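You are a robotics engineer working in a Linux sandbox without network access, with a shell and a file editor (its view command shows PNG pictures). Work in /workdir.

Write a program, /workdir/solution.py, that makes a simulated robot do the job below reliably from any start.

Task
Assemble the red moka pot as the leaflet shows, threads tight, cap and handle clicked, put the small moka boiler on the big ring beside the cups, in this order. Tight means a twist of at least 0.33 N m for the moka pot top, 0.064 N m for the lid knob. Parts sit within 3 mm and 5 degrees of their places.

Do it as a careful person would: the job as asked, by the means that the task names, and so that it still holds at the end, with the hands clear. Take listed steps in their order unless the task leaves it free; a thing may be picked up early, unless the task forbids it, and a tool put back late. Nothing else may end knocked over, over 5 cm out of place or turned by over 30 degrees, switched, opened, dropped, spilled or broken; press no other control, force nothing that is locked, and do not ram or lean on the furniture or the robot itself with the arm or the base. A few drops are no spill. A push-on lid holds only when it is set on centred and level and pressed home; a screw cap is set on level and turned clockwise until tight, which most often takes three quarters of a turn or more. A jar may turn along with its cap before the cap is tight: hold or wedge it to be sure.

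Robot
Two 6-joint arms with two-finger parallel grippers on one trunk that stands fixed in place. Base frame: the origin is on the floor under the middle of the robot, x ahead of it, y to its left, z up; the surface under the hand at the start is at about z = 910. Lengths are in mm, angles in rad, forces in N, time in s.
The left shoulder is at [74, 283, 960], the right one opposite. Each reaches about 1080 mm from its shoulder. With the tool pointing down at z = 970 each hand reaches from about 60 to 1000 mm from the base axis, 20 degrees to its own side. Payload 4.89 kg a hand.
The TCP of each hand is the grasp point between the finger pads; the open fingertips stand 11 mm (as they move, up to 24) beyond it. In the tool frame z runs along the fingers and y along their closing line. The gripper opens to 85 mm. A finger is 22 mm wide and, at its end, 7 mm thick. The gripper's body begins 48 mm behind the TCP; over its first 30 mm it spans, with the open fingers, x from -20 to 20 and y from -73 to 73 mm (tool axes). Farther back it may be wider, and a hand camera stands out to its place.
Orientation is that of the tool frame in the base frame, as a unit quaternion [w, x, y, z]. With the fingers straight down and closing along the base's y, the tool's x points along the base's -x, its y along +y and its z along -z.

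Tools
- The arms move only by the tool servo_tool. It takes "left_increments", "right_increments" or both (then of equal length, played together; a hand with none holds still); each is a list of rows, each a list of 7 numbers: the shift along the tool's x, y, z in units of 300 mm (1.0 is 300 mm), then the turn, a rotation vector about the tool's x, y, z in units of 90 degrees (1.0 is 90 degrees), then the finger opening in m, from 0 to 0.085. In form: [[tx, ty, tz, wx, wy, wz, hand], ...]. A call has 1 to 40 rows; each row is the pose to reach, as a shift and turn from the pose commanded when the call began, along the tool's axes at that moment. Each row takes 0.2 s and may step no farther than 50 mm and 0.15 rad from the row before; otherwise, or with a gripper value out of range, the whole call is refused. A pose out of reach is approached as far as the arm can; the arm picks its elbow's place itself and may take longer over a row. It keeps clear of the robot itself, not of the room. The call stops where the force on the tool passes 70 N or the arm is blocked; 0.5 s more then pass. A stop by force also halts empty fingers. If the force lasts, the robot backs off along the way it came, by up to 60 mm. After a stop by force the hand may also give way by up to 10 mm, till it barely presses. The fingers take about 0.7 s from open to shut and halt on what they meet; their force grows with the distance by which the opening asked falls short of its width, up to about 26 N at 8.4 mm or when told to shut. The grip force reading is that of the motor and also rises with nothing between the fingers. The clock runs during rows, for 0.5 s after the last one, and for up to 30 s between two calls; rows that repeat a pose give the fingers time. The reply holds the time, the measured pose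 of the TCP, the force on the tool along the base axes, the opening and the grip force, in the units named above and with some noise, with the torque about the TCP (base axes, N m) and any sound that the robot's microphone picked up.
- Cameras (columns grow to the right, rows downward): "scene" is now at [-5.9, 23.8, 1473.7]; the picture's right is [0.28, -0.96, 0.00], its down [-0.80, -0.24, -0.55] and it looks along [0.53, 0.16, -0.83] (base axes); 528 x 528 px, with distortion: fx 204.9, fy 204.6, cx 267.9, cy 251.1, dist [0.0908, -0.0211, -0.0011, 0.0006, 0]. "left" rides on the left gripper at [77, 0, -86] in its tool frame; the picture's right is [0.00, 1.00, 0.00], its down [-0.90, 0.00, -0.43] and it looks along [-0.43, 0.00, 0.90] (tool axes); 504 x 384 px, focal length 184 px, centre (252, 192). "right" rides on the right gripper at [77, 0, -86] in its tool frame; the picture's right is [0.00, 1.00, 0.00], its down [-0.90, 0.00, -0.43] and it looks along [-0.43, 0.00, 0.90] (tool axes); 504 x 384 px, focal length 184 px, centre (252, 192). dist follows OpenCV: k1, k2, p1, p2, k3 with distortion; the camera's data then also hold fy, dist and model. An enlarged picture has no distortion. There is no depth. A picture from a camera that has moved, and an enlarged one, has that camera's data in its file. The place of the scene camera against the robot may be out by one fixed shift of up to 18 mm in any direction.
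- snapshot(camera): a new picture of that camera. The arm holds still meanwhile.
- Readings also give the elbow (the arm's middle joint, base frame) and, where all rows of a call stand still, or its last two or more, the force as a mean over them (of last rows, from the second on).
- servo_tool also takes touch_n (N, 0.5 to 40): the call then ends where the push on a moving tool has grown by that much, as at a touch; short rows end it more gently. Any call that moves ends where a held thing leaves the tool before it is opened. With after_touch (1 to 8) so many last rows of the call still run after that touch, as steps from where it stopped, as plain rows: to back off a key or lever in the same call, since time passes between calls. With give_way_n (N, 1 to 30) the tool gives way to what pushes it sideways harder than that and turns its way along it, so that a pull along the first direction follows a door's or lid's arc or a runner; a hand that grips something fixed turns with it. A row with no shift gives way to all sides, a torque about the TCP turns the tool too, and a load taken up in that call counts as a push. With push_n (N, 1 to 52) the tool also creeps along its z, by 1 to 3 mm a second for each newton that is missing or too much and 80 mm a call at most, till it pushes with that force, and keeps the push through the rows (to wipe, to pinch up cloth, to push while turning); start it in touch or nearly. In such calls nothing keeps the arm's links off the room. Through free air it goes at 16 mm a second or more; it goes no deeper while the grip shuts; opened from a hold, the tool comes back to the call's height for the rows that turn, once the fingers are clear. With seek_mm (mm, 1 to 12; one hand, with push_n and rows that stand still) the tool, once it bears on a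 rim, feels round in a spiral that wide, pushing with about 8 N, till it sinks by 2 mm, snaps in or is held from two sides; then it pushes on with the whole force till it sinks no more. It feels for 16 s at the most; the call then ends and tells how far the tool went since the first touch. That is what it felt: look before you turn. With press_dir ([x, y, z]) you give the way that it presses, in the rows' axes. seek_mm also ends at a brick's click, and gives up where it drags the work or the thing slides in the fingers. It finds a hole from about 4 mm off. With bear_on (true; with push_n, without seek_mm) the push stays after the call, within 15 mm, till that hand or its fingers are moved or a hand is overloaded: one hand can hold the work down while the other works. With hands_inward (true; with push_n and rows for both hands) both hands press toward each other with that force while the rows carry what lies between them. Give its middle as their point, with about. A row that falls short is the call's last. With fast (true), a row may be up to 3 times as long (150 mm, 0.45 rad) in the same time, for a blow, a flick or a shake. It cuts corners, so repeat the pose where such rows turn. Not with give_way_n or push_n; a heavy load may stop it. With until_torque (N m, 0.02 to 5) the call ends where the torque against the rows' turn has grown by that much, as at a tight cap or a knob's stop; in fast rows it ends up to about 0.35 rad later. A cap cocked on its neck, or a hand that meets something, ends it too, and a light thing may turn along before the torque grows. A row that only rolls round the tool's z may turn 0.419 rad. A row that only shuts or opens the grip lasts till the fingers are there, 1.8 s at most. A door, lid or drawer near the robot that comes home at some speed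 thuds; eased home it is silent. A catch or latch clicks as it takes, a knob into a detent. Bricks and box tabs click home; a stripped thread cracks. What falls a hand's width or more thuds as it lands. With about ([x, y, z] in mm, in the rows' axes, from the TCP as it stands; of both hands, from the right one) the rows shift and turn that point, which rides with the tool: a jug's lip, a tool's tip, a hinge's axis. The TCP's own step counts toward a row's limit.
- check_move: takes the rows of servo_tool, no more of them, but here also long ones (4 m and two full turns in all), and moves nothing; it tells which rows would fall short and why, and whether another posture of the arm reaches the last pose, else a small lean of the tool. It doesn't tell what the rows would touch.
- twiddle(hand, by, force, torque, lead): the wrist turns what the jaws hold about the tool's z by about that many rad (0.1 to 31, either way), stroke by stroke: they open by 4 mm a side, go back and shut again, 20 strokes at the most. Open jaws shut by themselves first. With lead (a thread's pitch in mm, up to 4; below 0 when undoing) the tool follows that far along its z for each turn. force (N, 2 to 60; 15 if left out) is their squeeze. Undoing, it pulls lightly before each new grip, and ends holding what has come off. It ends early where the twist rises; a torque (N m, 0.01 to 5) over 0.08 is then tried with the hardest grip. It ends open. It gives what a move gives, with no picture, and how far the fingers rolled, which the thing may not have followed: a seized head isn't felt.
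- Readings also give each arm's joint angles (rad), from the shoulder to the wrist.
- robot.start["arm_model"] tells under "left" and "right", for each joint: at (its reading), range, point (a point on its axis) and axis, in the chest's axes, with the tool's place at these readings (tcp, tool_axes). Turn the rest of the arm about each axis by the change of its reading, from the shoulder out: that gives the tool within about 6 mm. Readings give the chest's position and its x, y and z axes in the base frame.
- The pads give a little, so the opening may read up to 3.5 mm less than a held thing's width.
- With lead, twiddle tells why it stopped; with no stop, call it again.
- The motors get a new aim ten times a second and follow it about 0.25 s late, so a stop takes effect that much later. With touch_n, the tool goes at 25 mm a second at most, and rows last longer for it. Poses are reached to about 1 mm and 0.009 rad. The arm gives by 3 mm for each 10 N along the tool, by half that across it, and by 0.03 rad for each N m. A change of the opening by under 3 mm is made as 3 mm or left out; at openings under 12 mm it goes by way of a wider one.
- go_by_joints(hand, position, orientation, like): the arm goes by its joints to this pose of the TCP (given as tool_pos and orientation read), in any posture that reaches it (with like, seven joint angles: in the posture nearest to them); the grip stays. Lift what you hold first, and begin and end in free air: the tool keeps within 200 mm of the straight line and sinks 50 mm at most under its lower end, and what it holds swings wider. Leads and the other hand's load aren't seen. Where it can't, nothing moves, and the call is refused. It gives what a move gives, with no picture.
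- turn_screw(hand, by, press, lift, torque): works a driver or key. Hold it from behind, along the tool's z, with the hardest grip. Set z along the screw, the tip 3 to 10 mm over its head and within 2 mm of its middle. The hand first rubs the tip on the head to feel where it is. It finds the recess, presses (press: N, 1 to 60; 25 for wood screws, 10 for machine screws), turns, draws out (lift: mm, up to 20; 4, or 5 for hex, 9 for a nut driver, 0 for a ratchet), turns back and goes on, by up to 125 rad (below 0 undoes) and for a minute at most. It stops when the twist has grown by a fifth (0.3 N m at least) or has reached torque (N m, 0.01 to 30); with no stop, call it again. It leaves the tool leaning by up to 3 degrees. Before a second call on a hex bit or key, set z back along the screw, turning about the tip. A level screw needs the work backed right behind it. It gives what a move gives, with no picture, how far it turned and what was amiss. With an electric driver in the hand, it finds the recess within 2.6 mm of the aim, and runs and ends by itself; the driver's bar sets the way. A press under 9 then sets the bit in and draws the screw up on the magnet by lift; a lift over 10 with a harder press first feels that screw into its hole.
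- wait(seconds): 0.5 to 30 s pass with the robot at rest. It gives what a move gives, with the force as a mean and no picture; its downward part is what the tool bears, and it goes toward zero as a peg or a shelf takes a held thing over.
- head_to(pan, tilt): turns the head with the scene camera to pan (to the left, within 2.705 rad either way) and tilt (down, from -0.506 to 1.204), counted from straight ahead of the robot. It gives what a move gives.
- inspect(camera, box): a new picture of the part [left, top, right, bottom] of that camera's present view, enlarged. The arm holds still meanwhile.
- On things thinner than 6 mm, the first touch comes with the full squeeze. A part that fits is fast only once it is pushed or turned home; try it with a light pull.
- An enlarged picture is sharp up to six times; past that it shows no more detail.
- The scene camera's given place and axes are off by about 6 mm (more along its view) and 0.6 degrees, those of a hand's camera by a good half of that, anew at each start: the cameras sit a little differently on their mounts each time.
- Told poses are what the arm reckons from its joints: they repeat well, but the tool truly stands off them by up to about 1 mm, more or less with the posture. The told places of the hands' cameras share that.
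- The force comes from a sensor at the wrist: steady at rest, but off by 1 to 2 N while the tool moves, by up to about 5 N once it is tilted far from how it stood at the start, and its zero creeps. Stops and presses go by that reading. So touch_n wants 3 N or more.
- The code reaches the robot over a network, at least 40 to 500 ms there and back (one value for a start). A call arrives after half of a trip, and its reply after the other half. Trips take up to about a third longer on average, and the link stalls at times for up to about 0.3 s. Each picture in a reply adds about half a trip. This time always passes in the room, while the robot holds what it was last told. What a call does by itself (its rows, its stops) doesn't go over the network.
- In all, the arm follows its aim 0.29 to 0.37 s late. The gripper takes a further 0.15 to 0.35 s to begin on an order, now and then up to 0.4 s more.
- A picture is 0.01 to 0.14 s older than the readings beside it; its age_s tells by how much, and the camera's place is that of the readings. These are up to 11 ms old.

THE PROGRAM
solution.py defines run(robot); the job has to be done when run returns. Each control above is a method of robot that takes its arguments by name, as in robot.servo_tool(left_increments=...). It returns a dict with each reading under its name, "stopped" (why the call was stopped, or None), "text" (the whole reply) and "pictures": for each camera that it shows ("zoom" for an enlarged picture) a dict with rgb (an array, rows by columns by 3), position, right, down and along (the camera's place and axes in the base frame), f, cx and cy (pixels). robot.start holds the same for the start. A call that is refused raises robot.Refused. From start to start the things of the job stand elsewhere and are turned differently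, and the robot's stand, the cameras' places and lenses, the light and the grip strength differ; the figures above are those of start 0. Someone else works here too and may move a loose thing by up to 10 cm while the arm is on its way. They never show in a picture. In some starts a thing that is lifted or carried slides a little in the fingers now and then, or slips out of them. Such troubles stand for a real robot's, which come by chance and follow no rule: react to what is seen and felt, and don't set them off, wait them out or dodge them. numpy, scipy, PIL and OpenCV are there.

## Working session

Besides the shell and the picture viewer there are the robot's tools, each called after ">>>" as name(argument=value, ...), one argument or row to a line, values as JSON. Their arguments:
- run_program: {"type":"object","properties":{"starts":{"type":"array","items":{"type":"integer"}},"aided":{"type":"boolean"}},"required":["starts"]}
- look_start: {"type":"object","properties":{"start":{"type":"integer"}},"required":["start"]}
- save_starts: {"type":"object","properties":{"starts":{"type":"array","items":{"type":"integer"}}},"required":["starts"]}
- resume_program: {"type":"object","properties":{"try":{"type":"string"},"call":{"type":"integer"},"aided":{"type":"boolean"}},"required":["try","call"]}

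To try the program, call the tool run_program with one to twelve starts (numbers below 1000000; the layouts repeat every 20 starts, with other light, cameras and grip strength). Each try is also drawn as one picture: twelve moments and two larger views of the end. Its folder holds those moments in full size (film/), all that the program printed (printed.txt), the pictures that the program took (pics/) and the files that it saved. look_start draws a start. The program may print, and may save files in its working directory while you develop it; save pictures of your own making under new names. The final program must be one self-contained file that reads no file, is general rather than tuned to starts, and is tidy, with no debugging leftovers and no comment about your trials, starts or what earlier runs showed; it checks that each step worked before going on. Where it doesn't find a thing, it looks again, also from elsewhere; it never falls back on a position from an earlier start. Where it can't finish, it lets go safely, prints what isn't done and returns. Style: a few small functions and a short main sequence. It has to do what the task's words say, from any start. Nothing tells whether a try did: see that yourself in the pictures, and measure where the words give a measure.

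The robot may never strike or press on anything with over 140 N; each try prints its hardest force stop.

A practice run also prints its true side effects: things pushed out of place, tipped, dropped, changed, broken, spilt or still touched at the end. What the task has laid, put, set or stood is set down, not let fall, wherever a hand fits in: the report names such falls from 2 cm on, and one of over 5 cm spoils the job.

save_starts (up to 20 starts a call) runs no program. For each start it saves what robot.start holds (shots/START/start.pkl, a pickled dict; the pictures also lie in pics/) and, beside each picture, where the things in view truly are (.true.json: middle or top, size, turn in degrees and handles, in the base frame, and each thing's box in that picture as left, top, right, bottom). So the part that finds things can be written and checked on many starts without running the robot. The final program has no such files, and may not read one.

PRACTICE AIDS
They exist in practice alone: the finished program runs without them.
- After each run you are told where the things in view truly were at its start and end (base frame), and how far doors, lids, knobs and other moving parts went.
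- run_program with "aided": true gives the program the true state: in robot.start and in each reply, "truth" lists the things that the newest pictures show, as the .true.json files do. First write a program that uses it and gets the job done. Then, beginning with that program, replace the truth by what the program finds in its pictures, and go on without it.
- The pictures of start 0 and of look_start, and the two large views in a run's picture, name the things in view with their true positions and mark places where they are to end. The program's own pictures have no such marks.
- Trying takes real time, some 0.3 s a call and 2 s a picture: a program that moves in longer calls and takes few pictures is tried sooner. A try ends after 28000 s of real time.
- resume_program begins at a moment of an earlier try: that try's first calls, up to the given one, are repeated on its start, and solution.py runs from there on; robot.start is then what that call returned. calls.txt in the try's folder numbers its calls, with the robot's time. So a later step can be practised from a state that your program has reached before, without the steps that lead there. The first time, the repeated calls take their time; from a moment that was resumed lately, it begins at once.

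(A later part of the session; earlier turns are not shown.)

>>> run_program(
  starts=[140,141,142,143,144,145,152,153,154,155,157,159],
  aided=true,
)

```text
start 140: the program ran to its end; ended at 1028 s after 597 calls; force stops 0; side effects: none; picture: runs/052_start140/film.png
truly, at the start (base frame, mm): small moka boiler middle [510.0, 81.0, 939.0], turned -110.0 degrees; moka pot funnel middle [510.0, 247.0, 944.0], turned -165.0 degrees; sieve insert middle [381.0, 521.0, 918.0], turned 60.0 degrees; coffee pad middle [558.0, 404.0, 921.0], turned -91.0 degrees; rubber gasket middle [406.0, 381.0, 929.0], turned -90.0 degrees; filter disc middle [406.0, 281.0, 928.0], turned -90.0 degrees; moka pot lid middle [520.0, -54.0, 930.0], turned -67.0 degrees; moka pot top middle [371.0, 111.0, 950.0], turned -161.0 degrees; splash cap middle [378.0, -41.0, 926.0], turned 20.0 degrees; moka pot handle middle [406.0, -89.0, 926.0], turned -86.0 degrees; lid knob middle [458.0, -157.0, 928.0], turned -13.0 degrees; big ring beside the cups top [745.0, -195.0, 912.0], turned -90.0 degrees; long beech board middle [451.0, 331.0, 924.0], turned -90.0 degrees; short beech board middle [459.0, -99.0, 914.0], turned -86.0 degrees; saucer middle [680.0, 260.0, 918.0], turned -90.0 degrees; espresso cup middle [645.0, 80.0, 938.0], turned 150.0 degrees
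truly, at the end (base frame, mm): small moka boiler middle [746.0, -196.0, 941.0], turned 64.0 degrees; moka pot funnel middle [744.0, -195.0, 946.0], turned 7.0 degrees; sieve insert middle [744.0, -195.0, 960.0], turned -84.0 degrees; coffee pad middle [745.0, -196.0, 961.0], turned 71.0 degrees; rubber gasket middle [744.0, -195.0, 972.0], turned 78.0 degrees; filter disc middle [744.0, -195.0, 974.0], turned 38.0 degrees; moka pot lid middle [744.0, -195.0, 1045.0], turned -120.0 degrees; moka pot top middle [740.0, -195.0, 999.0], turned 180.0 degrees; splash cap middle [744.0, -195.0, 1022.0], turned 5.0 degrees; moka pot handle middle [692.0, -195.0, 1004.0], turned 179.0 degrees; lid knob middle [744.0, -195.0, 1058.0], turned -130.0 degrees; big ring beside the cups top [745.0, -195.0, 912.0], turned -90.0 degrees; moka pot leaflet middle [441.0, -502.0, 1043.0], turned -98.0 degrees; kitchen scale tare button middle [664.0, 535.0, 929.0], slid to -0.0 (shut 0.0, open 2.0); long beech board middle [451.0, 331.0, 924.0], turned -90.0 degrees
truly, parts that move: kitchen scale tare button slides from 0 (shut) to 2 (open) mm: -0 at the start, -0 to -0 on the way, -0 at the end; espresso maker lid turns from 0 (shut) to 108 (open) degrees: -0 at the start, -0 to -0 on the way, -0 at the end; swing-top jar lid turns from 0 (shut) to 192 (open) degrees: 192 at the start, 192 to 192 on the way, 192 at the end; rear left ring knob turns from 0 (shut) to 285 (open) degrees: 0 at the start, 0 to 0 on the way, 0 at the end; top cutlery unit drawer slides from 0 (shut) to 475 (open) mm: 0 at the start, 0 to 0 on the way, 0 at the end; pantry cupboard drawer slides from 0 (shut) to 475 (open) mm: 0 at the start, 0 to 0 on the way, 0 at the end; oven mode dial turns from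 0 (shut) to 270 (open) degrees: 0 at the start, 0 to 0 on the way, 0 at the end
The moka pot is assembled and stands on the ring.
real 1801 cpu 137

start 141: the program ran to its end; ended at 1726 s after 821 calls; force stops 0; side effects: none; picture: runs/052_start141/film.png
truly, at the start (base frame, mm): small moka boiler middle [525.0, -33.0, 939.0], turned -124.0 degrees; moka pot funnel middle [578.0, 275.0, 936.0], turned -32.0 degrees; sieve insert middle [532.0, 366.0, 918.0], turned 29.0 degrees; coffee pad middle [335.0, 5.0, 916.0], turned -176.0 degrees; rubber gasket middle [395.0, 225.0, 929.0], turned -90.0 degrees; filter disc middle [395.0, 125.0, 928.0], turned -90.0 degrees; moka pot lid middle [585.0, -303.0, 924.0], turned -58.0 degrees; moka pot top middle [521.0, -150.0, 956.0], turned -136.0 degrees; splash cap middle [439.0, -17.0, 918.0], turned 95.0 degrees; moka pot handle middle [390.0, -257.0, 926.0], turned -88.0 degrees; lid knob middle [388.0, -36.0, 920.0], turned -80.0 degrees; big ring beside the cups top [745.0, -345.0, 912.0], turned -90.0 degrees; short beech board middle [443.0, -270.0, 914.0], turned -88.0 degrees; long beech board middle [440.0, 175.0, 924.0], turned -90.0 degrees; espresso cup middle [645.0, -70.0, 938.0], turned 150.0 degrees; espresso cup middle [750.0, -80.0, 938.0], turned 110.0 degrees
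truly, at the end (base frame, mm): small moka boiler middle [747.0, -345.0, 941.0], turned 80.0 degrees; moka pot funnel middle [745.0, -345.0, 946.0], turned 171.0 degrees; sieve insert middle [745.0, -346.0, 960.0], turned -158.0 degrees; coffee pad middle [745.0, -346.0, 961.0], turned 36.0 degrees; rubber gasket middle [744.0, -345.0, 972.0], turned 141.0 degrees; filter disc middle [745.0, -344.0, 974.0], turned 22.0 degrees; moka pot lid middle [743.0, -345.0, 1045.0], turned -98.0 degrees; moka pot top middle [740.0, -345.0, 999.0], turned 180.0 degrees; splash cap middle [744.0, -345.0, 1022.0], turned 108.0 degrees; moka pot handle middle [692.0, -344.0, 1004.0], turned 179.0 degrees; lid knob middle [743.0, -345.0, 1058.0], turned -167.0 degrees; big ring beside the cups top [745.0, -345.0, 912.0], turned -90.0 degrees; moka pot leaflet middle [453.0, -635.0, 1043.0], turned -95.0 degrees; espresso maker lid middle [910.0, -628.0, 1080.0], turned to -0.0 degrees (shut 0.0, open 108.0)
truly, parts that move: swing-top jar lid turns from 0 (shut) to 192 (open) degrees: 192 at the start, 192 to 192 on the way, 192 at the end; front left ring knob turns from 0 (shut) to 285 (open) degrees: 0 at the start, 0 to 0 on the way, 0 at the end; rear left ring knob turns from 0 (shut) to 285 (open) degrees: 0 at the start, 0 to 0 on the way, 0 at the end; espresso maker lid turns from 0 (shut) to 108 (open) degrees: -0 at the start, -0 to -0 on the way, -0 at the end; kitchen scale tare button slides from 0 (shut) to 2 (open) mm: -0 at the start, -0 to -0 on the way, -0 at the end; top cutlery unit drawer slides from 0 (shut) to 475 (open) mm: 0 at the start, 0 to 0 on the way, 0 at the end; pantry cupboard drawer slides from 0 (shut) to 475 (open) mm: 0 at the start, 0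 to 0 on the way, 0 at the end; oven mode dial turns from 0 (shut) to 270 (open) degrees: 0 at the start, 0 to 0 on the way, 0 at the end
Trouble: the thing has slipped out of the fingers
Trouble: the coffee pad is not where it was seen
Trouble: the thing has slipped out of the fingers
Trouble: the thing has slipped out of the fingers
Trouble: the coffee pad has to be taken anew
slip gasket [482.  53. 981.] REAL
Trouble: the thing has slipped out of the fingers
The moka pot is assembled and stands on the ring.
real 2408 cpu 208

start 142: the program ran to its end; ended at 1083 s after 657 calls; force stops 0; side effects: none; picture: runs/052_start142/film.png
truly, at the start (base frame, mm): small moka boiler middle [513.0, 126.0, 939.0], turned -82.0 degrees; moka pot funnel middle [435.0, 513.0, 936.0], turned -70.0 degrees; sieve insert middle [575.0, 263.0, 918.0], turned -94.0 degrees; coffee pad middle [388.0, 40.0, 916.0], turned 127.0 degrees; rubber gasket middle [390.0, 406.0, 929.0], turned -94.0 degrees; filter disc middle [383.0, 306.0, 928.0], turned -94.0 degrees; moka pot lid middle [333.0, -205.0, 928.0], turned 177.0 degrees; moka pot top middle [547.0, -39.0, 955.0], turned -3.0 degrees; splash cap middle [351.0, -36.0, 926.0], turned 104.0 degrees; moka pot handle middle [387.0, -111.0, 926.0], turned -90.0 degrees; lid knob middle [569.0, -133.0, 920.0], turned -120.0 degrees; big ring beside the cups top [745.0, -195.0, 912.0], turned -90.0 degrees; short beech board middle [440.0, -125.0, 914.0], turned -90.0 degrees; long beech board middle [431.0, 353.0, 924.0], turned -94.0 degrees; saucer middle [680.0, 260.0, 918.0], turned -90.0 degrees; espresso cup middle [645.0, 80.0, 938.0], turned 150.0 degrees
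truly, at the end (base frame, mm): small moka boiler middle [742.0, -196.0, 941.0], turned -58.0 degrees; moka pot funnel middle [744.0, -195.0, 946.0], turned -46.0 degrees; sieve insert middle [744.0, -195.0, 960.0], turned -72.0 degrees; coffee pad middle [744.0, -195.0, 961.0], turned 148.0 degrees; rubber gasket middle [744.0, -194.0, 972.0], turned -69.0 degrees; filter disc middle [744.0, -194.0, 974.0], turned -57.0 degrees; moka pot lid middle [744.0, -195.0, 1045.0], turned 168.0 degrees; moka pot top middle [740.0, -195.0, 999.0], turned 180.0 degrees; splash cap middle [744.0, -195.0, 1022.0], turned 164.0 degrees; moka pot handle middle [692.0, -195.0, 1004.0], turned 179.0 degrees; lid knob middle [744.0, -195.0, 1058.0], turned 139.0 degrees; big ring beside the cups top [745.0, -195.0, 912.0], turned -90.0 degrees; moka pot leaflet middle [447.0, -516.0, 1043.0], turned -100.0 degrees; long beech board middle [431.0, 353.0, 924.0], turned -94.0 degrees; kitchen scale tare button middle [664.0, 535.0, 929.0], slid to -0.0 (shut 0.0, open 2.0)
truly, parts that move: kitchen scale tare button slides from 0 (shut) to 2 (open) mm: -0 at the start, -0 to -0 on the way, -0 at the end; espresso maker lid turns from 0 (shut) to 108 (open) degrees: -0 at the start, -0 to -0 on the way, -0 at the end; swing-top jar lid turns from 0 (shut) to 192 (open) degrees: 192 at the start, 192 to 192 on the way, 192 at the end; timer dial turns from 0 (shut) to 300 (open) degrees: 0 at the start, 0 to 0 on the way, 0 at the end; pantry cupboard drawer slides from 0 (shut) to 475 (open) mm: 0 at the start, 0 to 0 on the way, 0 at the end; top cutlery unit drawer slides from 0 (shut) to 475 (open) mm: 0 at the start, 0 to 0 on the way, 0 at the end; oven mode dial turns from 0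 (shut) to 270 (open) degrees: 0 at the start, 0 to 0 on the way, 0 at the end; oven temperature dial turns from 0 (shut) to 260 (open) degrees: 0 at the start, 0 to 0 on the way, 0 at the end
Trouble: the coffee pad does not sit right
Trouble: the fingers land on something
Trouble: the coffee pad does not sit right
Trouble: the fingers land on something
The moka pot is assembled and stands on the ring.
real 1900 cpu 209

start 143: the program ran to its end; ended at 1125 s after 602 calls; force stops 0; side effects: none; picture: runs/052_start143/film.png
truly, at the start (base frame, mm): small moka boiler middle [486.0, 10.0, 939.0], turned 173.0 degrees; moka pot funnel middle [425.0, 434.0, 944.0], turned 101.0 degrees; sieve insert middle [375.0, 166.0, 923.0], turned 140.0 degrees; coffee pad middle [567.0, 326.0, 916.0], turned 0.0 degrees; rubber gasket middle [380.0, 361.0, 929.0], turned -89.0 degrees; filter disc middle [382.0, 261.0, 928.0], turned -89.0 degrees; moka pot lid middle [579.0, -249.0, 924.0], turned -90.0 degrees; moka pot top middle [392.0, -249.0, 958.0], turned -101.0 degrees; splash cap middle [345.0, -20.0, 918.0], turned -31.0 degrees; moka pot handle middle [387.0, -161.0, 926.0], turned -90.0 degrees; lid knob middle [417.0, -109.0, 928.0], turned -163.0 degrees; big ring beside the cups top [745.0, -245.0, 912.0], turned -90.0 degrees; short beech board middle [440.0, -175.0, 914.0], turned -90.0 degrees; long beech board middle [426.0, 313.0, 924.0], turned -89.0 degrees; espresso cup middle [645.0, 30.0, 938.0], turned 150.0 degrees; saucer middle [680.0, 210.0, 918.0], turned -90.0 degrees
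truly, at the end (base frame, mm): small moka boiler middle [745.0, -246.0, 941.0], turned -12.0 degrees; moka pot funnel middle [745.0, -244.0, 946.0], turned -69.0 degrees; sieve insert middle [745.0, -244.0, 960.0], turned -79.0 degrees; coffee pad middle [746.0, -244.0, 961.0], turned 141.0 degrees; rubber gasket middle [746.0, -244.0, 972.0], turned 85.0 degrees; filter disc middle [746.0, -244.0, 974.0], turned 84.0 degrees; moka pot lid middle [746.0, -244.0, 1045.0], turned 17.0 degrees; moka pot top middle [741.0, -244.0, 999.0], turned 180.0 degrees; splash cap middle [745.0, -244.0, 1022.0], turned -61.0 degrees; moka pot handle middle [693.0, -244.0, 1004.0], turned 179.0 degrees; lid knob middle [746.0, -244.0, 1058.0], turned 81.0 degrees; big ring beside the cups top [745.0, -245.0, 912.0], turned -90.0 degrees; moka pot leaflet middle [455.0, -537.0, 1043.0], turned -99.0 degrees
truly, parts that move: espresso maker lid turns from 0 (shut) to 108 (open) degrees: -0 at the start, -0 to -0 on the way, -0 at the end; swing-top jar lid turns from 0 (shut) to 192 (open) degrees: 192 at the start, 192 to 192 on the way, 192 at the end; rear left ring knob turns from 0 (shut) to 285 (open) degrees: 0 at the start, 0 to 0 on the way, 0 at the end; front left ring knob turns from 0 (shut) to 285 (open) degrees: 0 at the start, 0 to 0 on the way, 0 at the end; kitchen scale tare button slides from 0 (shut) to 2 (open) mm: -0 at the start, -0 to -0 on the way, -0 at the end; pantry cupboard drawer slides from 0 (shut) to 475 (open) mm: 0 at the start, 0 to 0 on the way, 0 at the end; top cutlery unit drawer slides from 0 (shut) to 475 (open) mm: 0 at the start, 0 to 0 on the way, 0 at the end; oven mode dial turns from 0 (shut) to 270 (open) degrees: 0 at the start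, 0 to 0 on the way, 0 at the end
The moka pot is assembled and stands on the ring.
real 1856 cpu 159

start 144: the program ran to its end; ended at 1150 s after 642 calls; force stops 0; side effects: none; picture: runs/052_start144/film.png
truly, at the start (base frame, mm): small moka boiler middle [472.0, 23.0, 939.0], turned -25.0 degrees; moka pot funnel middle [578.0, 391.0, 927.0], turned 104.0 degrees; sieve insert middle [360.0, 8.0, 918.0], turned 163.0 degrees; coffee pad middle [555.0, 271.0, 924.0], turned 51.0 degrees; rubber gasket middle [427.0, 286.0, 929.0], turned -85.0 degrees; filter disc middle [435.0, 187.0, 928.0], turned -85.0 degrees; moka pot lid middle [587.0, -249.0, 924.0], turned 155.0 degrees; moka pot top middle [485.0, -86.0, 955.0], turned -169.0 degrees; splash cap middle [323.0, -109.0, 920.0], turned -82.0 degrees; moka pot handle middle [383.0, -201.0, 926.0], turned -92.0 degrees; lid knob middle [376.0, -64.0, 920.0], turned -12.0 degrees; big ring beside the cups top [745.0, -295.0, 912.0], turned -90.0 degrees; short beech board middle [435.0, -217.0, 914.0], turned -92.0 degrees; long beech board middle [476.0, 240.0, 924.0], turned -85.0 degrees; saucer middle [680.0, 160.0, 918.0], turned -90.0 degrees; moka pot leaflet middle [445.0, -589.0, 1043.0], turned -98.0 degrees
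truly, at the end (base frame, mm): small moka boiler middle [743.0, -293.0, 941.0], turned -150.0 degrees; moka pot funnel middle [744.0, -295.0, 946.0], turned -81.0 degrees; sieve insert middle [744.0, -295.0, 960.0], turned 85.0 degrees; coffee pad middle [744.0, -294.0, 961.0], turned -72.0 degrees; rubber gasket middle [743.0, -295.0, 972.0], turned 151.0 degrees; filter disc middle [743.0, -294.0, 974.0], turned 148.0 degrees; moka pot lid middle [745.0, -295.0, 1045.0], turned 18.0 degrees; moka pot top middle [740.0, -295.0, 999.0], turned 180.0 degrees; splash cap middle [744.0, -295.0, 1022.0], turned -17.0 degrees; moka pot handle middle [692.0, -295.0, 1004.0], turned 180.0 degrees; lid knob middle [745.0, -295.0, 1058.0], turned 166.0 degrees; big ring beside the cups top [745.0, -295.0, 912.0], turned -90.0 degrees; moka pot leaflet middle [445.0, -589.0, 1043.0], turned -98.0 degrees
truly, parts that move: espresso maker lid turns from 0 (shut) to 108 (open) degrees: -0 at the start, -0 to -0 on the way, -0 at the end; swing-top jar lid turns from 0 (shut) to 192 (open) degrees: 192 at the start, 192 to 192 on the way, 192 at the end; rear left ring knob turns from 0 (shut) to 285 (open) degrees: 0 at the start, 0 to 0 on the way, 0 at the end; front left ring knob turns from 0 (shut) to 285 (open) degrees: 0 at the start, 0 to 0 on the way, 0 at the end; kitchen scale tare button slides from 0 (shut) to 2 (open) mm: -0 at the start, -0 to -0 on the way, -0 at the end; pantry cupboard drawer slides from 0 (shut) to 475 (open) mm: 0 at the start, 0 to 0 on the way, 0 at the end; oven mode dial turns from 0 (shut) to 270 (open) degrees: 0 at the start, 0 to 0 on the way, 0 at the end; top cutlery unit drawer slides from 0 (shut) to 475 (open) mm: 0 at the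 start, 0 to 0 on the way, 0 at the end
Trouble: the cap has to be taken anew
The moka pot is assembled and stands on the ring.
real 1941 cpu 235

start 145: the program ran to its end; ended at 1092 s after 607 calls; force stops 0; side effects: none; picture: runs/052_start145/film.png
truly, at the start (base frame, mm): small moka boiler middle [415.0, 10.0, 939.0], turned -165.0 degrees; moka pot funnel middle [507.0, 121.0, 936.0], turned 11.0 degrees; sieve insert middle [401.0, 115.0, 918.0], turned 29.0 degrees; coffee pad middle [312.0, 64.0, 916.0], turned 49.0 degrees; rubber gasket middle [355.0, 349.0, 929.0], turned -95.0 degrees; filter disc middle [345.0, 250.0, 928.0], turned -95.0 degrees; moka pot lid middle [537.0, -219.0, 924.0], turned 15.0 degrees; moka pot top middle [403.0, -236.0, 958.0], turned 18.0 degrees; splash cap middle [370.0, -67.0, 926.0], turned -158.0 degrees; moka pot handle middle [337.0, -161.0, 926.0], turned -90.0 degrees; lid knob middle [313.0, -27.0, 920.0], turned 154.0 degrees; big ring beside the cups top [695.0, -245.0, 912.0], turned -90.0 degrees; saucer middle [630.0, 210.0, 918.0], turned -90.0 degrees; espresso cup middle [595.0, 30.0, 938.0], turned 150.0 degrees; long beech board middle [395.0, 295.0, 924.0], turned -95.0 degrees; teaspoon middle [680.0, 125.0, 917.0], turned 5.0 degrees
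truly, at the end (base frame, mm): small moka boiler middle [695.0, -242.0, 941.0], turned -169.0 degrees; moka pot funnel middle [695.0, -244.0, 946.0], turned 6.0 degrees; sieve insert middle [694.0, -243.0, 960.0], turned 96.0 degrees; coffee pad middle [694.0, -244.0, 961.0], turned 50.0 degrees; rubber gasket middle [695.0, -243.0, 972.0], turned -102.0 degrees; filter disc middle [694.0, -243.0, 974.0], turned -103.0 degrees; moka pot lid middle [695.0, -245.0, 1045.0], turned -29.0 degrees; moka pot top middle [691.0, -245.0, 999.0], turned 180.0 degrees; splash cap middle [695.0, -245.0, 1022.0], turned 157.0 degrees; moka pot handle middle [643.0, -244.0, 1004.0], turned 180.0 degrees; lid knob middle [695.0, -245.0, 1058.0], turned 82.0 degrees; big ring beside the cups top [695.0, -245.0, 912.0], turned -90.0 degrees; moka pot leaflet middle [396.0, -575.0, 1043.0], turned -97.0 degrees; espresso maker lid middle [860.0, -528.0, 1080.0], turned to -0.0 degrees (shut 0.0, open 108.0); kitchen scale tare button middle [614.0, 485.0, 929.0], slid to -0.0 (shut 0.0, open 2.0)
truly, parts that move: kitchen scale tare button slides from 0 (shut) to 2 (open) mm: -0 at the start, -0 to -0 on the way, -0 at the end; espresso maker lid turns from 0 (shut) to 108 (open) degrees: -0 at the start, -0 to -0 on the way, -0 at the end; swing-top jar lid turns from 0 (shut) to 192 (open) degrees: 192 at the start, 192 to 192 on the way, 192 at the end; front left ring knob turns from 0 (shut) to 285 (open) degrees: 0 at the start, 0 to 0 on the way, 0 at the end; rear left ring knob turns from 0 (shut) to 285 (open) degrees: 0 at the start, 0 to 0 on the way, 0 at the end; timer dial turns from 0 (shut) to 300 (open) degrees: 0 at the start, 0 to 0 on the way, 0 at the end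; swing-top jar clasp turns from 0 (shut) to 75 (open) degrees: 33 at the start, 33 to 33 on the way, 33 at the end; top cutlery unit drawer slides from 0 (shut) to 475 (open) mm: 0 at the start, 0 to 0 on the way, 0 at the end
The moka pot is assembled and stands on the ring.
real 1934 cpu 172

start 152: the program ran to its end; ended at 1451 s after 916 calls; force stops 0; side effects: none; picture: runs/052_start152/film.png
truly, at the start (base frame, mm): small moka boiler middle [486.0, 51.0, 939.0], turned 29.0 degrees; moka pot funnel middle [504.0, 486.0, 936.0], turned -43.0 degrees; sieve insert middle [526.0, 330.0, 926.0], turned -123.0 degrees; coffee pad middle [595.0, 248.0, 922.0], turned 76.0 degrees; rubber gasket middle [458.0, 333.0, 929.0], turned -99.0 degrees; filter disc middle [441.0, 235.0, 928.0], turned -99.0 degrees; moka pot lid middle [546.0, -195.0, 930.0], turned -23.0 degrees; moka pot top middle [548.0, -76.0, 958.0], turned -85.0 degrees; splash cap middle [569.0, 86.0, 918.0], turned 16.0 degrees; moka pot handle middle [437.0, -161.0, 926.0], turned -90.0 degrees; lid knob middle [622.0, -260.0, 920.0], turned -60.0 degrees; big ring beside the cups top [795.0, -245.0, 912.0], turned -90.0 degrees; long beech board middle [494.0, 277.0, 924.0], turned -99.0 degrees; short beech board middle [490.0, -175.0, 914.0], turned -90.0 degrees; saucer middle [730.0, 210.0, 918.0], turned -90.0 degrees; espresso cup middle [695.0, 30.0, 938.0], turned 150.0 degrees
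truly, at the end (base frame, mm): small moka boiler middle [796.0, -246.0, 941.0], turned 84.0 degrees; moka pot funnel middle [794.0, -246.0, 946.0], turned -12.0 degrees; sieve insert middle [794.0, -246.0, 960.0], turned -97.0 degrees; coffee pad middle [794.0, -246.0, 961.0], turned 56.0 degrees; rubber gasket middle [794.0, -245.0, 972.0], turned 127.0 degrees; filter disc middle [794.0, -246.0, 974.0], turned -48.0 degrees; moka pot lid middle [794.0, -245.0, 1045.0], turned -94.0 degrees; moka pot top middle [790.0, -245.0, 999.0], turned 180.0 degrees; splash cap middle [794.0, -245.0, 1022.0], turned 166.0 degrees; moka pot handle middle [742.0, -245.0, 1004.0], turned 180.0 degrees; lid knob middle [794.0, -245.0, 1058.0], turned -93.0 degrees; big ring beside the cups top [795.0, -245.0, 912.0], turned -90.0 degrees; moka pot leaflet middle [506.0, -577.0, 1043.0], turned -100.0 degrees
truly, parts that move: oven mode dial turns from 0 (shut) to 270 (open) degrees: 0 at the start, 0 to 0 on the way, 0 at the end; swing-top jar lid turns from 0 (shut) to 192 (open) degrees: 192 at the start, 192 to 192 on the way, 192 at the end; espresso maker lid turns from 0 (shut) to 108 (open) degrees: -0 at the start, -0 to -0 on the way, -0 at the end; rear left ring knob turns from 0 (shut) to 285 (open) degrees: 0 at the start, 0 to 0 on the way, 0 at the end; kitchen scale tare button slides from 0 (shut) to 2 (open) mm: -0 at the start, -0 to -0 on the way, -0 at the end; top cutlery unit drawer slides from 0 (shut) to 475 (open) mm: 0 at the start, 0 to 0 on the way, 0 at the end; pantry cupboard drawer slides from 0 (shut) to 475 (open) mm: 0 at the start, 0 to 0 on the way, 0 at the end
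Trouble: the fingers do not close on the thing as they should
Trouble: the funnel is not where it was seen
Trouble: the gasket does not sit right
Trouble: the gasket is not where it was seen
Trouble: the gasket is not where it was seen
Trouble: the gasket is not where it was seen
Trouble: the gasket is not where it was seen
Trouble: the gasket does not sit right
slip handle [ 450. -114.  990.] REAL
Trouble: the thing has slipped out of the fingers
slip knob [ 621. -260.  923.] REAL
Trouble: the thing has slipped out of the fingers
The moka pot is assembled and stands on the ring.
real 2355 cpu 213

start 153: the program ran to its end; ended at 1295 s after 749 calls; force stops 0; side effects: none; picture: runs/052_start153/film.png
truly, at the start (base frame, mm): small moka boiler middle [614.0, 118.0, 939.0], turned -31.0 degrees; moka pot funnel middle [693.0, 560.0, 936.0], turned 6.0 degrees; sieve insert middle [551.0, 249.0, 924.0], turned 154.0 degrees; coffee pad middle [633.0, 213.0, 916.0], turned -62.0 degrees; rubber gasket middle [543.0, 439.0, 929.0], turned -90.0 degrees; filter disc middle [542.0, 339.0, 928.0], turned -90.0 degrees; moka pot lid middle [488.0, -139.0, 928.0], turned 107.0 degrees; moka pot top middle [698.0, 5.0, 957.0], turned 81.0 degrees; splash cap middle [525.0, 113.0, 918.0], turned -109.0 degrees; moka pot handle middle [540.0, -62.0, 926.0], turned -88.0 degrees; lid knob middle [529.0, 155.0, 920.0], turned 87.0 degrees; big ring beside the cups top [895.0, -145.0, 912.0], turned -90.0 degrees; short beech board middle [593.0, -74.0, 914.0], turned -88.0 degrees; long beech board middle [587.0, 389.0, 924.0], turned -90.0 degrees; oven mode dial middle [475.0, -180.0, 802.0], turned to 0.0 degrees (shut 0.0, open 270.0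); moka pot leaflet middle [598.0, -460.0, 1043.0], turned -98.0 degrees
truly, at the end (base frame, mm): small moka boiler middle [615.0, 118.0, 939.0], turned -65.0 degrees; moka pot funnel middle [617.0, 119.0, 944.0], turned -58.0 degrees; sieve insert middle [617.0, 120.0, 958.0], turned 135.0 degrees; coffee pad middle [616.0, 120.0, 959.0], turned -24.0 degrees; rubber gasket middle [617.0, 119.0, 970.0], turned -127.0 degrees; filter disc middle [616.0, 119.0, 972.0], turned -81.0 degrees; moka pot lid middle [488.0, -139.0, 928.0], turned 107.0 degrees; moka pot top middle [613.0, 119.0, 997.0], turned 180.0 degrees; splash cap middle [617.0, 119.0, 1020.0], turned 25.0 degrees; moka pot handle middle [599.0, -48.0, 935.0], turned 53.0 degrees; lid knob middle [529.0, 155.0, 920.0], turned 87.0 degrees; big ring beside the cups top [895.0, -145.0, 912.0], turned -90.0 degrees; short beech board middle [593.0, -74.0, 914.0], turned -88.0 degrees; oven mode dial middle [475.0, -180.0, 802.0], turned to 0.0 degrees (shut 0.0, open 270.0); espresso cup middle [795.0, 130.0, 938.0], turned 150.0 degrees; moka pot leaflet middle [598.0, -460.0, 1043.0], turned -98.0 degrees
truly, parts that move: oven mode dial turns from 0 (shut) to 270 (open) degrees: 0 at the start, 0 to 0 on the way, 0 at the end; swing-top jar lid turns from 0 (shut) to 192 (open) degrees: 192 at the start, 192 to 192 on the way, 192 at the end; espresso maker lid turns from 0 (shut) to 108 (open) degrees: -0 at the start, -0 to -0 on the way, -0 at the end; kitchen scale tare button slides from 0 (shut) to 2 (open) mm: -0 at the start, -0 to -0 on the way, -0 at the end; top cutlery unit drawer slides from 0 (shut) to 475 (open) mm: 0 at the start, 0 to 0 on the way, 0 at the end; pantry cupboard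 drawer slides from 0 (shut) to 475 (open) mm: 0 at the start, 0 to 0 on the way, 0 at the end; oven temperature dial turns from 0 (shut) to 260 (open) degrees: 0 at the start, 0 to 0 on the way, 0 at the end
slip handle [ 577.  -18. 1038.] REAL
Trouble: the thing has slipped out of the fingers
Trouble: the handle is not to be seen
Trouble: the handle is not where it was seen
Trouble: the handle is not to be seen
Trouble: the handle is not where it was seen
Trouble: the handle is not where it was seen
abort too many surveys
real 2067 cpu 327

start 154: the program ran to its end; ended at 1134 s after 604 calls; force stops 0; side effects: none; picture: runs/052_start154/film.png
truly, at the start (base frame, mm): small moka boiler middle [661.0, -44.0, 939.0], turned -133.0 degrees; moka pot funnel middle [725.0, 257.0, 936.0], turned 125.0 degrees; sieve insert middle [638.0, 376.0, 918.0], turned -163.0 degrees; coffee pad middle [616.0, -180.0, 924.0], turned -96.0 degrees; rubber gasket middle [543.0, 219.0, 929.0], turned -93.0 degrees; filter disc middle [538.0, 120.0, 928.0], turned -93.0 degrees; moka pot lid middle [690.0, -327.0, 930.0], turned -35.0 degrees; moka pot top middle [537.0, -81.0, 950.0], turned -37.0 degrees; splash cap middle [533.0, -188.0, 926.0], turned -55.0 degrees; moka pot handle middle [550.0, -262.0, 926.0], turned -91.0 degrees; lid knob middle [564.0, -381.0, 928.0], turned -169.0 degrees; big ring beside the cups top [895.0, -345.0, 912.0], turned -90.0 degrees; long beech board middle [586.0, 167.0, 924.0], turned -93.0 degrees; short beech board middle [602.0, -277.0, 914.0], turned -91.0 degrees
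truly, at the end (base frame, mm): small moka boiler middle [894.0, -344.0, 941.0], turned -172.0 degrees; moka pot funnel middle [895.0, -347.0, 946.0], turned 85.0 degrees; sieve insert middle [895.0, -347.0, 960.0], turned 98.0 degrees; coffee pad middle [895.0, -347.0, 961.0], turned -73.0 degrees; rubber gasket middle [895.0, -346.0, 972.0], turned -133.0 degrees; filter disc middle [895.0, -346.0, 974.0], turned -179.0 degrees; moka pot lid middle [895.0, -346.0, 1045.0], turned 173.0 degrees; moka pot top middle [895.0, -342.0, 999.0], turned 90.0 degrees; splash cap middle [895.0, -346.0, 1022.0], turned -101.0 degrees; moka pot handle middle [895.0, -294.0, 1004.0], turned 90.0 degrees; lid knob middle [895.0, -346.0, 1058.0], turned 55.0 degrees; big ring beside the cups top [895.0, -345.0, 912.0], turned -90.0 degrees; moka pot leaflet middle [602.0, -636.0, 1043.0], turned -99.0 degrees
truly, parts that move: top cutlery unit drawer slides from 0 (shut) to 475 (open) mm: 0 at the start, 0 to 0 on the way, 0 at the end; swing-top jar lid turns from 0 (shut) to 192 (open) degrees: 192 at the start, 192 to 192 on the way, 192 at the end; kitchen scale tare button slides from 0 (shut) to 2 (open) mm: -0 at the start, -0 to -0 on the way, -0 at the end; pantry cupboard drawer slides from 0 (shut) to 475 (open) mm: 0 at the start, 0 to 0 on the way, 0 at the end; oven mode dial turns from 0 (shut) to 270 (open) degrees: 0 at the start, 0 to 0 on the way, 0 at the end; oven temperature dial turns from 0 (shut) to 260 (open) degrees: 0 at the start, 0 to 0 on the way, 0 at the end; espresso maker lid turns from 0 (shut) to 108 (open) degrees: -0 at the start, -0 to -0 on the way, -0 at the end
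The moka pot is assembled and stands on the ring.
real 1861 cpu 178

start 155: the program ran to its end; ended at 1408 s after 856 calls; force stops 0; side effects: none; picture: runs/052_start155/film.png
truly, at the start (base frame, mm): small moka boiler middle [526.0, -82.0, 939.0], turned -79.0 degrees; moka pot funnel middle [559.0, 177.0, 936.0], turned -151.0 degrees; sieve insert middle [456.0, 295.0, 926.0], turned 84.0 degrees; coffee pad middle [325.0, 168.0, 921.0], turned -76.0 degrees; rubber gasket middle [390.0, 225.0, 929.0], turned -91.0 degrees; filter disc middle [388.0, 125.0, 928.0], turned -91.0 degrees; moka pot lid middle [400.0, -73.0, 922.0], turned 121.0 degrees; moka pot top middle [544.0, -296.0, 955.0], turned 92.0 degrees; splash cap middle [392.0, -201.0, 926.0], turned 50.0 degrees; moka pot handle middle [369.0, -260.0, 926.0], turned -87.0 degrees; lid knob middle [470.0, -263.0, 928.0], turned 98.0 degrees; big ring beside the cups top [745.0, -345.0, 912.0], turned -90.0 degrees; long beech board middle [434.0, 174.0, 924.0], turned -91.0 degrees; short beech board middle [422.0, -272.0, 914.0], turned -87.0 degrees; espresso cup middle [645.0, -70.0, 938.0], turned 150.0 degrees; espresso cup middle [750.0, -80.0, 938.0], turned 110.0 degrees
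truly, at the end (base frame, mm): small moka boiler middle [746.0, -343.0, 941.0], turned 156.0 degrees; moka pot funnel middle [746.0, -345.0, 946.0], turned 85.0 degrees; sieve insert middle [746.0, -345.0, 960.0], turned 34.0 degrees; coffee pad middle [746.0, -345.0, 961.0], turned -86.0 degrees; rubber gasket middle [746.0, -345.0, 972.0], turned 144.0 degrees; filter disc middle [745.0, -345.0, 974.0], turned -140.0 degrees; moka pot lid middle [745.0, -345.0, 1045.0], turned -41.0 degrees; moka pot top middle [741.0, -345.0, 999.0], turned -180.0 degrees; splash cap middle [745.0, -345.0, 1022.0], turned 7.0 degrees; moka pot handle middle [692.0, -345.0, 1004.0], turned 180.0 degrees; lid knob middle [745.0, -345.0, 1058.0], turned 131.0 degrees; big ring beside the cups top [745.0, -345.0, 912.0], turned -90.0 degrees; moka pot leaflet middle [455.0, -626.0, 1043.0], turned -100.0 degrees; espresso maker lid middle [910.0, -628.0, 1080.0], turned to -0.0 degrees (shut 0.0, open 108.0)
truly, parts that move: swing-top jar lid turns from 0 (shut) to 192 (open) degrees: 192 at the start, 192 to 192 on the way, 192 at the end; front left ring knob turns from 0 (shut) to 285 (open) degrees: 0 at the start, 0 to 0 on the way, 0 at the end; rear left ring knob turns from 0 (shut) to 285 (open) degrees: 0 at the start, 0 to 0 on the way, 0 at the end; espresso maker lid turns from 0 (shut) to 108 (open) degrees: -0 at the start, -0 to -0 on the way, -0 at the end; kitchen scale tare button slides from 0 (shut) to 2 (open) mm: -0 at the start, -0 to -0 on the way, -0 at the end; top cutlery unit drawer slides from 0 (shut) to 475 (open) mm: 0 at the start, 0 to 0 on the way, 0 at the end; pantry cupboard drawer slides from 0 (shut) to 475 (open) mm: 0 at the start, 0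 to 0 on the way, 0 at the end; oven mode dial turns from 0 (shut) to 270 (open) degrees: 0 at the start, 0 to 0 on the way, 0 at the end
slip coffee pad [328. 169. 918.] REAL
Trouble: the thing has slipped out of the fingers
Trouble: the coffee pad is not to be seen
Trouble: the coffee pad is not where it was seen
Trouble: the coffee pad is not where it was seen
Trouble: the coffee pad is not where it was seen
The moka pot is assembled and stands on the ring.
real 2238 cpu 201

start 157: the program ran to its end; ended at 1042 s after 644 calls; force stops 0; side effects: none; picture: runs/052_start157/film.png
truly, at the start (base frame, mm): small moka boiler middle [659.0, 17.0, 939.0], turned 93.0 degrees; moka pot funnel middle [702.0, 436.0, 936.0], turned 17.0 degrees; sieve insert middle [529.0, 76.0, 923.0], turned 121.0 degrees; coffee pad middle [565.0, 341.0, 924.0], turned -39.0 degrees; rubber gasket middle [595.0, 269.0, 929.0], turned -93.0 degrees; filter disc middle [589.0, 170.0, 928.0], turned -93.0 degrees; moka pot lid middle [666.0, -200.0, 930.0], turned -177.0 degrees; moka pot top middle [554.0, -18.0, 950.0], turned 96.0 degrees; splash cap middle [481.0, -179.0, 918.0], turned 102.0 degrees; moka pot handle middle [537.0, -211.0, 926.0], turned -90.0 degrees; lid knob middle [722.0, -100.0, 920.0], turned -55.0 degrees; big ring beside the cups top [895.0, -295.0, 912.0], turned -90.0 degrees; long beech board middle [637.0, 217.0, 924.0], turned -93.0 degrees; short beech board middle [590.0, -225.0, 914.0], turned -90.0 degrees; saucer middle [830.0, 160.0, 918.0], turned -90.0 degrees; saucer middle [850.0, 300.0, 918.0], turned -90.0 degrees
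truly, at the end (base frame, mm): small moka boiler middle [894.0, -297.0, 941.0], turned -17.0 degrees; moka pot funnel middle [894.0, -295.0, 946.0], turned -109.0 degrees; sieve insert middle [894.0, -294.0, 960.0], turned 115.0 degrees; coffee pad middle [893.0, -294.0, 961.0], turned -90.0 degrees; rubber gasket middle [894.0, -295.0, 972.0], turned 155.0 degrees; filter disc middle [894.0, -294.0, 974.0], turned 124.0 degrees; moka pot lid middle [895.0, -294.0, 1045.0], turned 111.0 degrees; moka pot top middle [896.0, -291.0, 999.0], turned 74.0 degrees; splash cap middle [894.0, -295.0, 1022.0], turned -49.0 degrees; moka pot handle middle [909.0, -244.0, 1004.0], turned 74.0 degrees; lid knob middle [895.0, -294.0, 1058.0], turned 174.0 degrees; big ring beside the cups top [895.0, -295.0, 912.0], turned -90.0 degrees; moka pot leaflet middle [604.0, -583.0, 1043.0], turned -100.0 degrees
truly, parts that move: oven mode dial turns from 0 (shut) to 270 (open) degrees: 0 at the start, 0 to 0 on the way, 0 at the end; top cutlery unit drawer slides from 0 (shut) to 475 (open) mm: 0 at the start, 0 to 0 on the way, 0 at the end; swing-top jar lid turns from 0 (shut) to 192 (open) degrees: 192 at the start, 192 to 192 on the way, 192 at the end; kitchen scale tare button slides from 0 (shut) to 2 (open) mm: -0 at the start, -0 to -0 on the way, -0 at the end; pantry cupboard drawer slides from 0 (shut) to 475 (open) mm: 0 at the start, 0 to 0 on the way, 0 at the end
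Trouble: the left arm does not get to [523.  63. 989.]
Trouble: the top is not where it was seen
The moka pot is assembled and stands on the ring.
real 1786 cpu 175

start 159: the program ran to its end; ended at 1143 s after 637 calls; force stops 0; side effects: none; picture: runs/052_start159/film.png
truly, at the start (base frame, mm): small moka boiler middle [519.0, 34.0, 939.0], turned -167.0 degrees; moka pot funnel middle [517.0, 413.0, 936.0], turned 42.0 degrees; sieve insert middle [391.0, 98.0, 926.0], turned 104.0 degrees; coffee pad middle [571.0, 182.0, 916.0], turned 38.0 degrees; rubber gasket middle [395.0, 275.0, 929.0], turned -90.0 degrees; filter disc middle [395.0, 175.0, 928.0], turned -90.0 degrees; moka pot lid middle [575.0, -298.0, 924.0], turned 67.0 degrees; moka pot top middle [377.0, -29.0, 950.0], turned -93.0 degrees; splash cap middle [354.0, -111.0, 926.0], turned 87.0 degrees; moka pot handle middle [374.0, -204.0, 926.0], turned -84.0 degrees; lid knob middle [474.0, -56.0, 920.0], turned -29.0 degrees; big ring beside the cups top [745.0, -295.0, 912.0], turned -90.0 degrees; long beech board middle [440.0, 225.0, 924.0], turned -90.0 degrees; espresso cup middle [645.0, -20.0, 938.0], turned 150.0 degrees; short beech board middle [428.0, -212.0, 914.0], turned -84.0 degrees; saucer middle [680.0, 160.0, 918.0], turned -90.0 degrees
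truly, at the end (base frame, mm): small moka boiler middle [744.0, -297.0, 941.0], turned -22.0 degrees; moka pot funnel middle [744.0, -294.0, 946.0], turned -174.0 degrees; sieve insert middle [744.0, -294.0, 960.0], turned 176.0 degrees; coffee pad middle [744.0, -294.0, 961.0], turned -159.0 degrees; rubber gasket middle [744.0, -294.0, 972.0], turned 52.0 degrees; filter disc middle [744.0, -295.0, 974.0], turned 39.0 degrees; moka pot lid middle [744.0, -295.0, 1045.0], turned 25.0 degrees; moka pot top middle [740.0, -295.0, 999.0], turned 180.0 degrees; splash cap middle [745.0, -295.0, 1024.0], turned -3.0 degrees; moka pot handle middle [692.0, -295.0, 1004.0], turned 180.0 degrees; lid knob middle [744.0, -295.0, 1058.0], turned -144.0 degrees; big ring beside the cups top [745.0, -295.0, 912.0], turned -90.0 degrees; moka pot leaflet middle [449.0, -585.0, 1043.0], turned -98.0 degrees
truly, parts that move: espresso maker lid turns from 0 (shut) to 108 (open) degrees: -0 at the start, -0 to -0 on the way, -0 at the end; swing-top jar lid turns from 0 (shut) to 192 (open) degrees: 192 at the start, 192 to 192 on the way, 192 at the end; rear left ring knob turns from 0 (shut) to 285 (open) degrees: 0 at the start, 0 to 0 on the way, 0 at the end; front left ring knob turns from 0 (shut) to 285 (open) degrees: 0 at the start, 0 to 0 on the way, 0 at the end; kitchen scale tare button slides from 0 (shut) to 2 (open) mm: -0 at the start, -0 to -0 on the way, -0 at the end; pantry cupboard drawer slides from 0 (shut) to 475 (open) mm: 0 at the start, 0 to 0 on the way, 0 at the end; top cutlery unit drawer slides from 0 (shut) to 475 (open) mm: 0 at the start, 0 to 0 on the way, 0 at the end; oven mode dial turns from 0 (shut) to 270 (open) degrees: 0 at the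 start, 0 to 0 on the way, 0 at the end
slip top [376. -24. 953.] REAL
Trouble: the thing has slipped out of the fingers
The moka pot is assembled and stands on the ring.
real 1934 cpu 183
```

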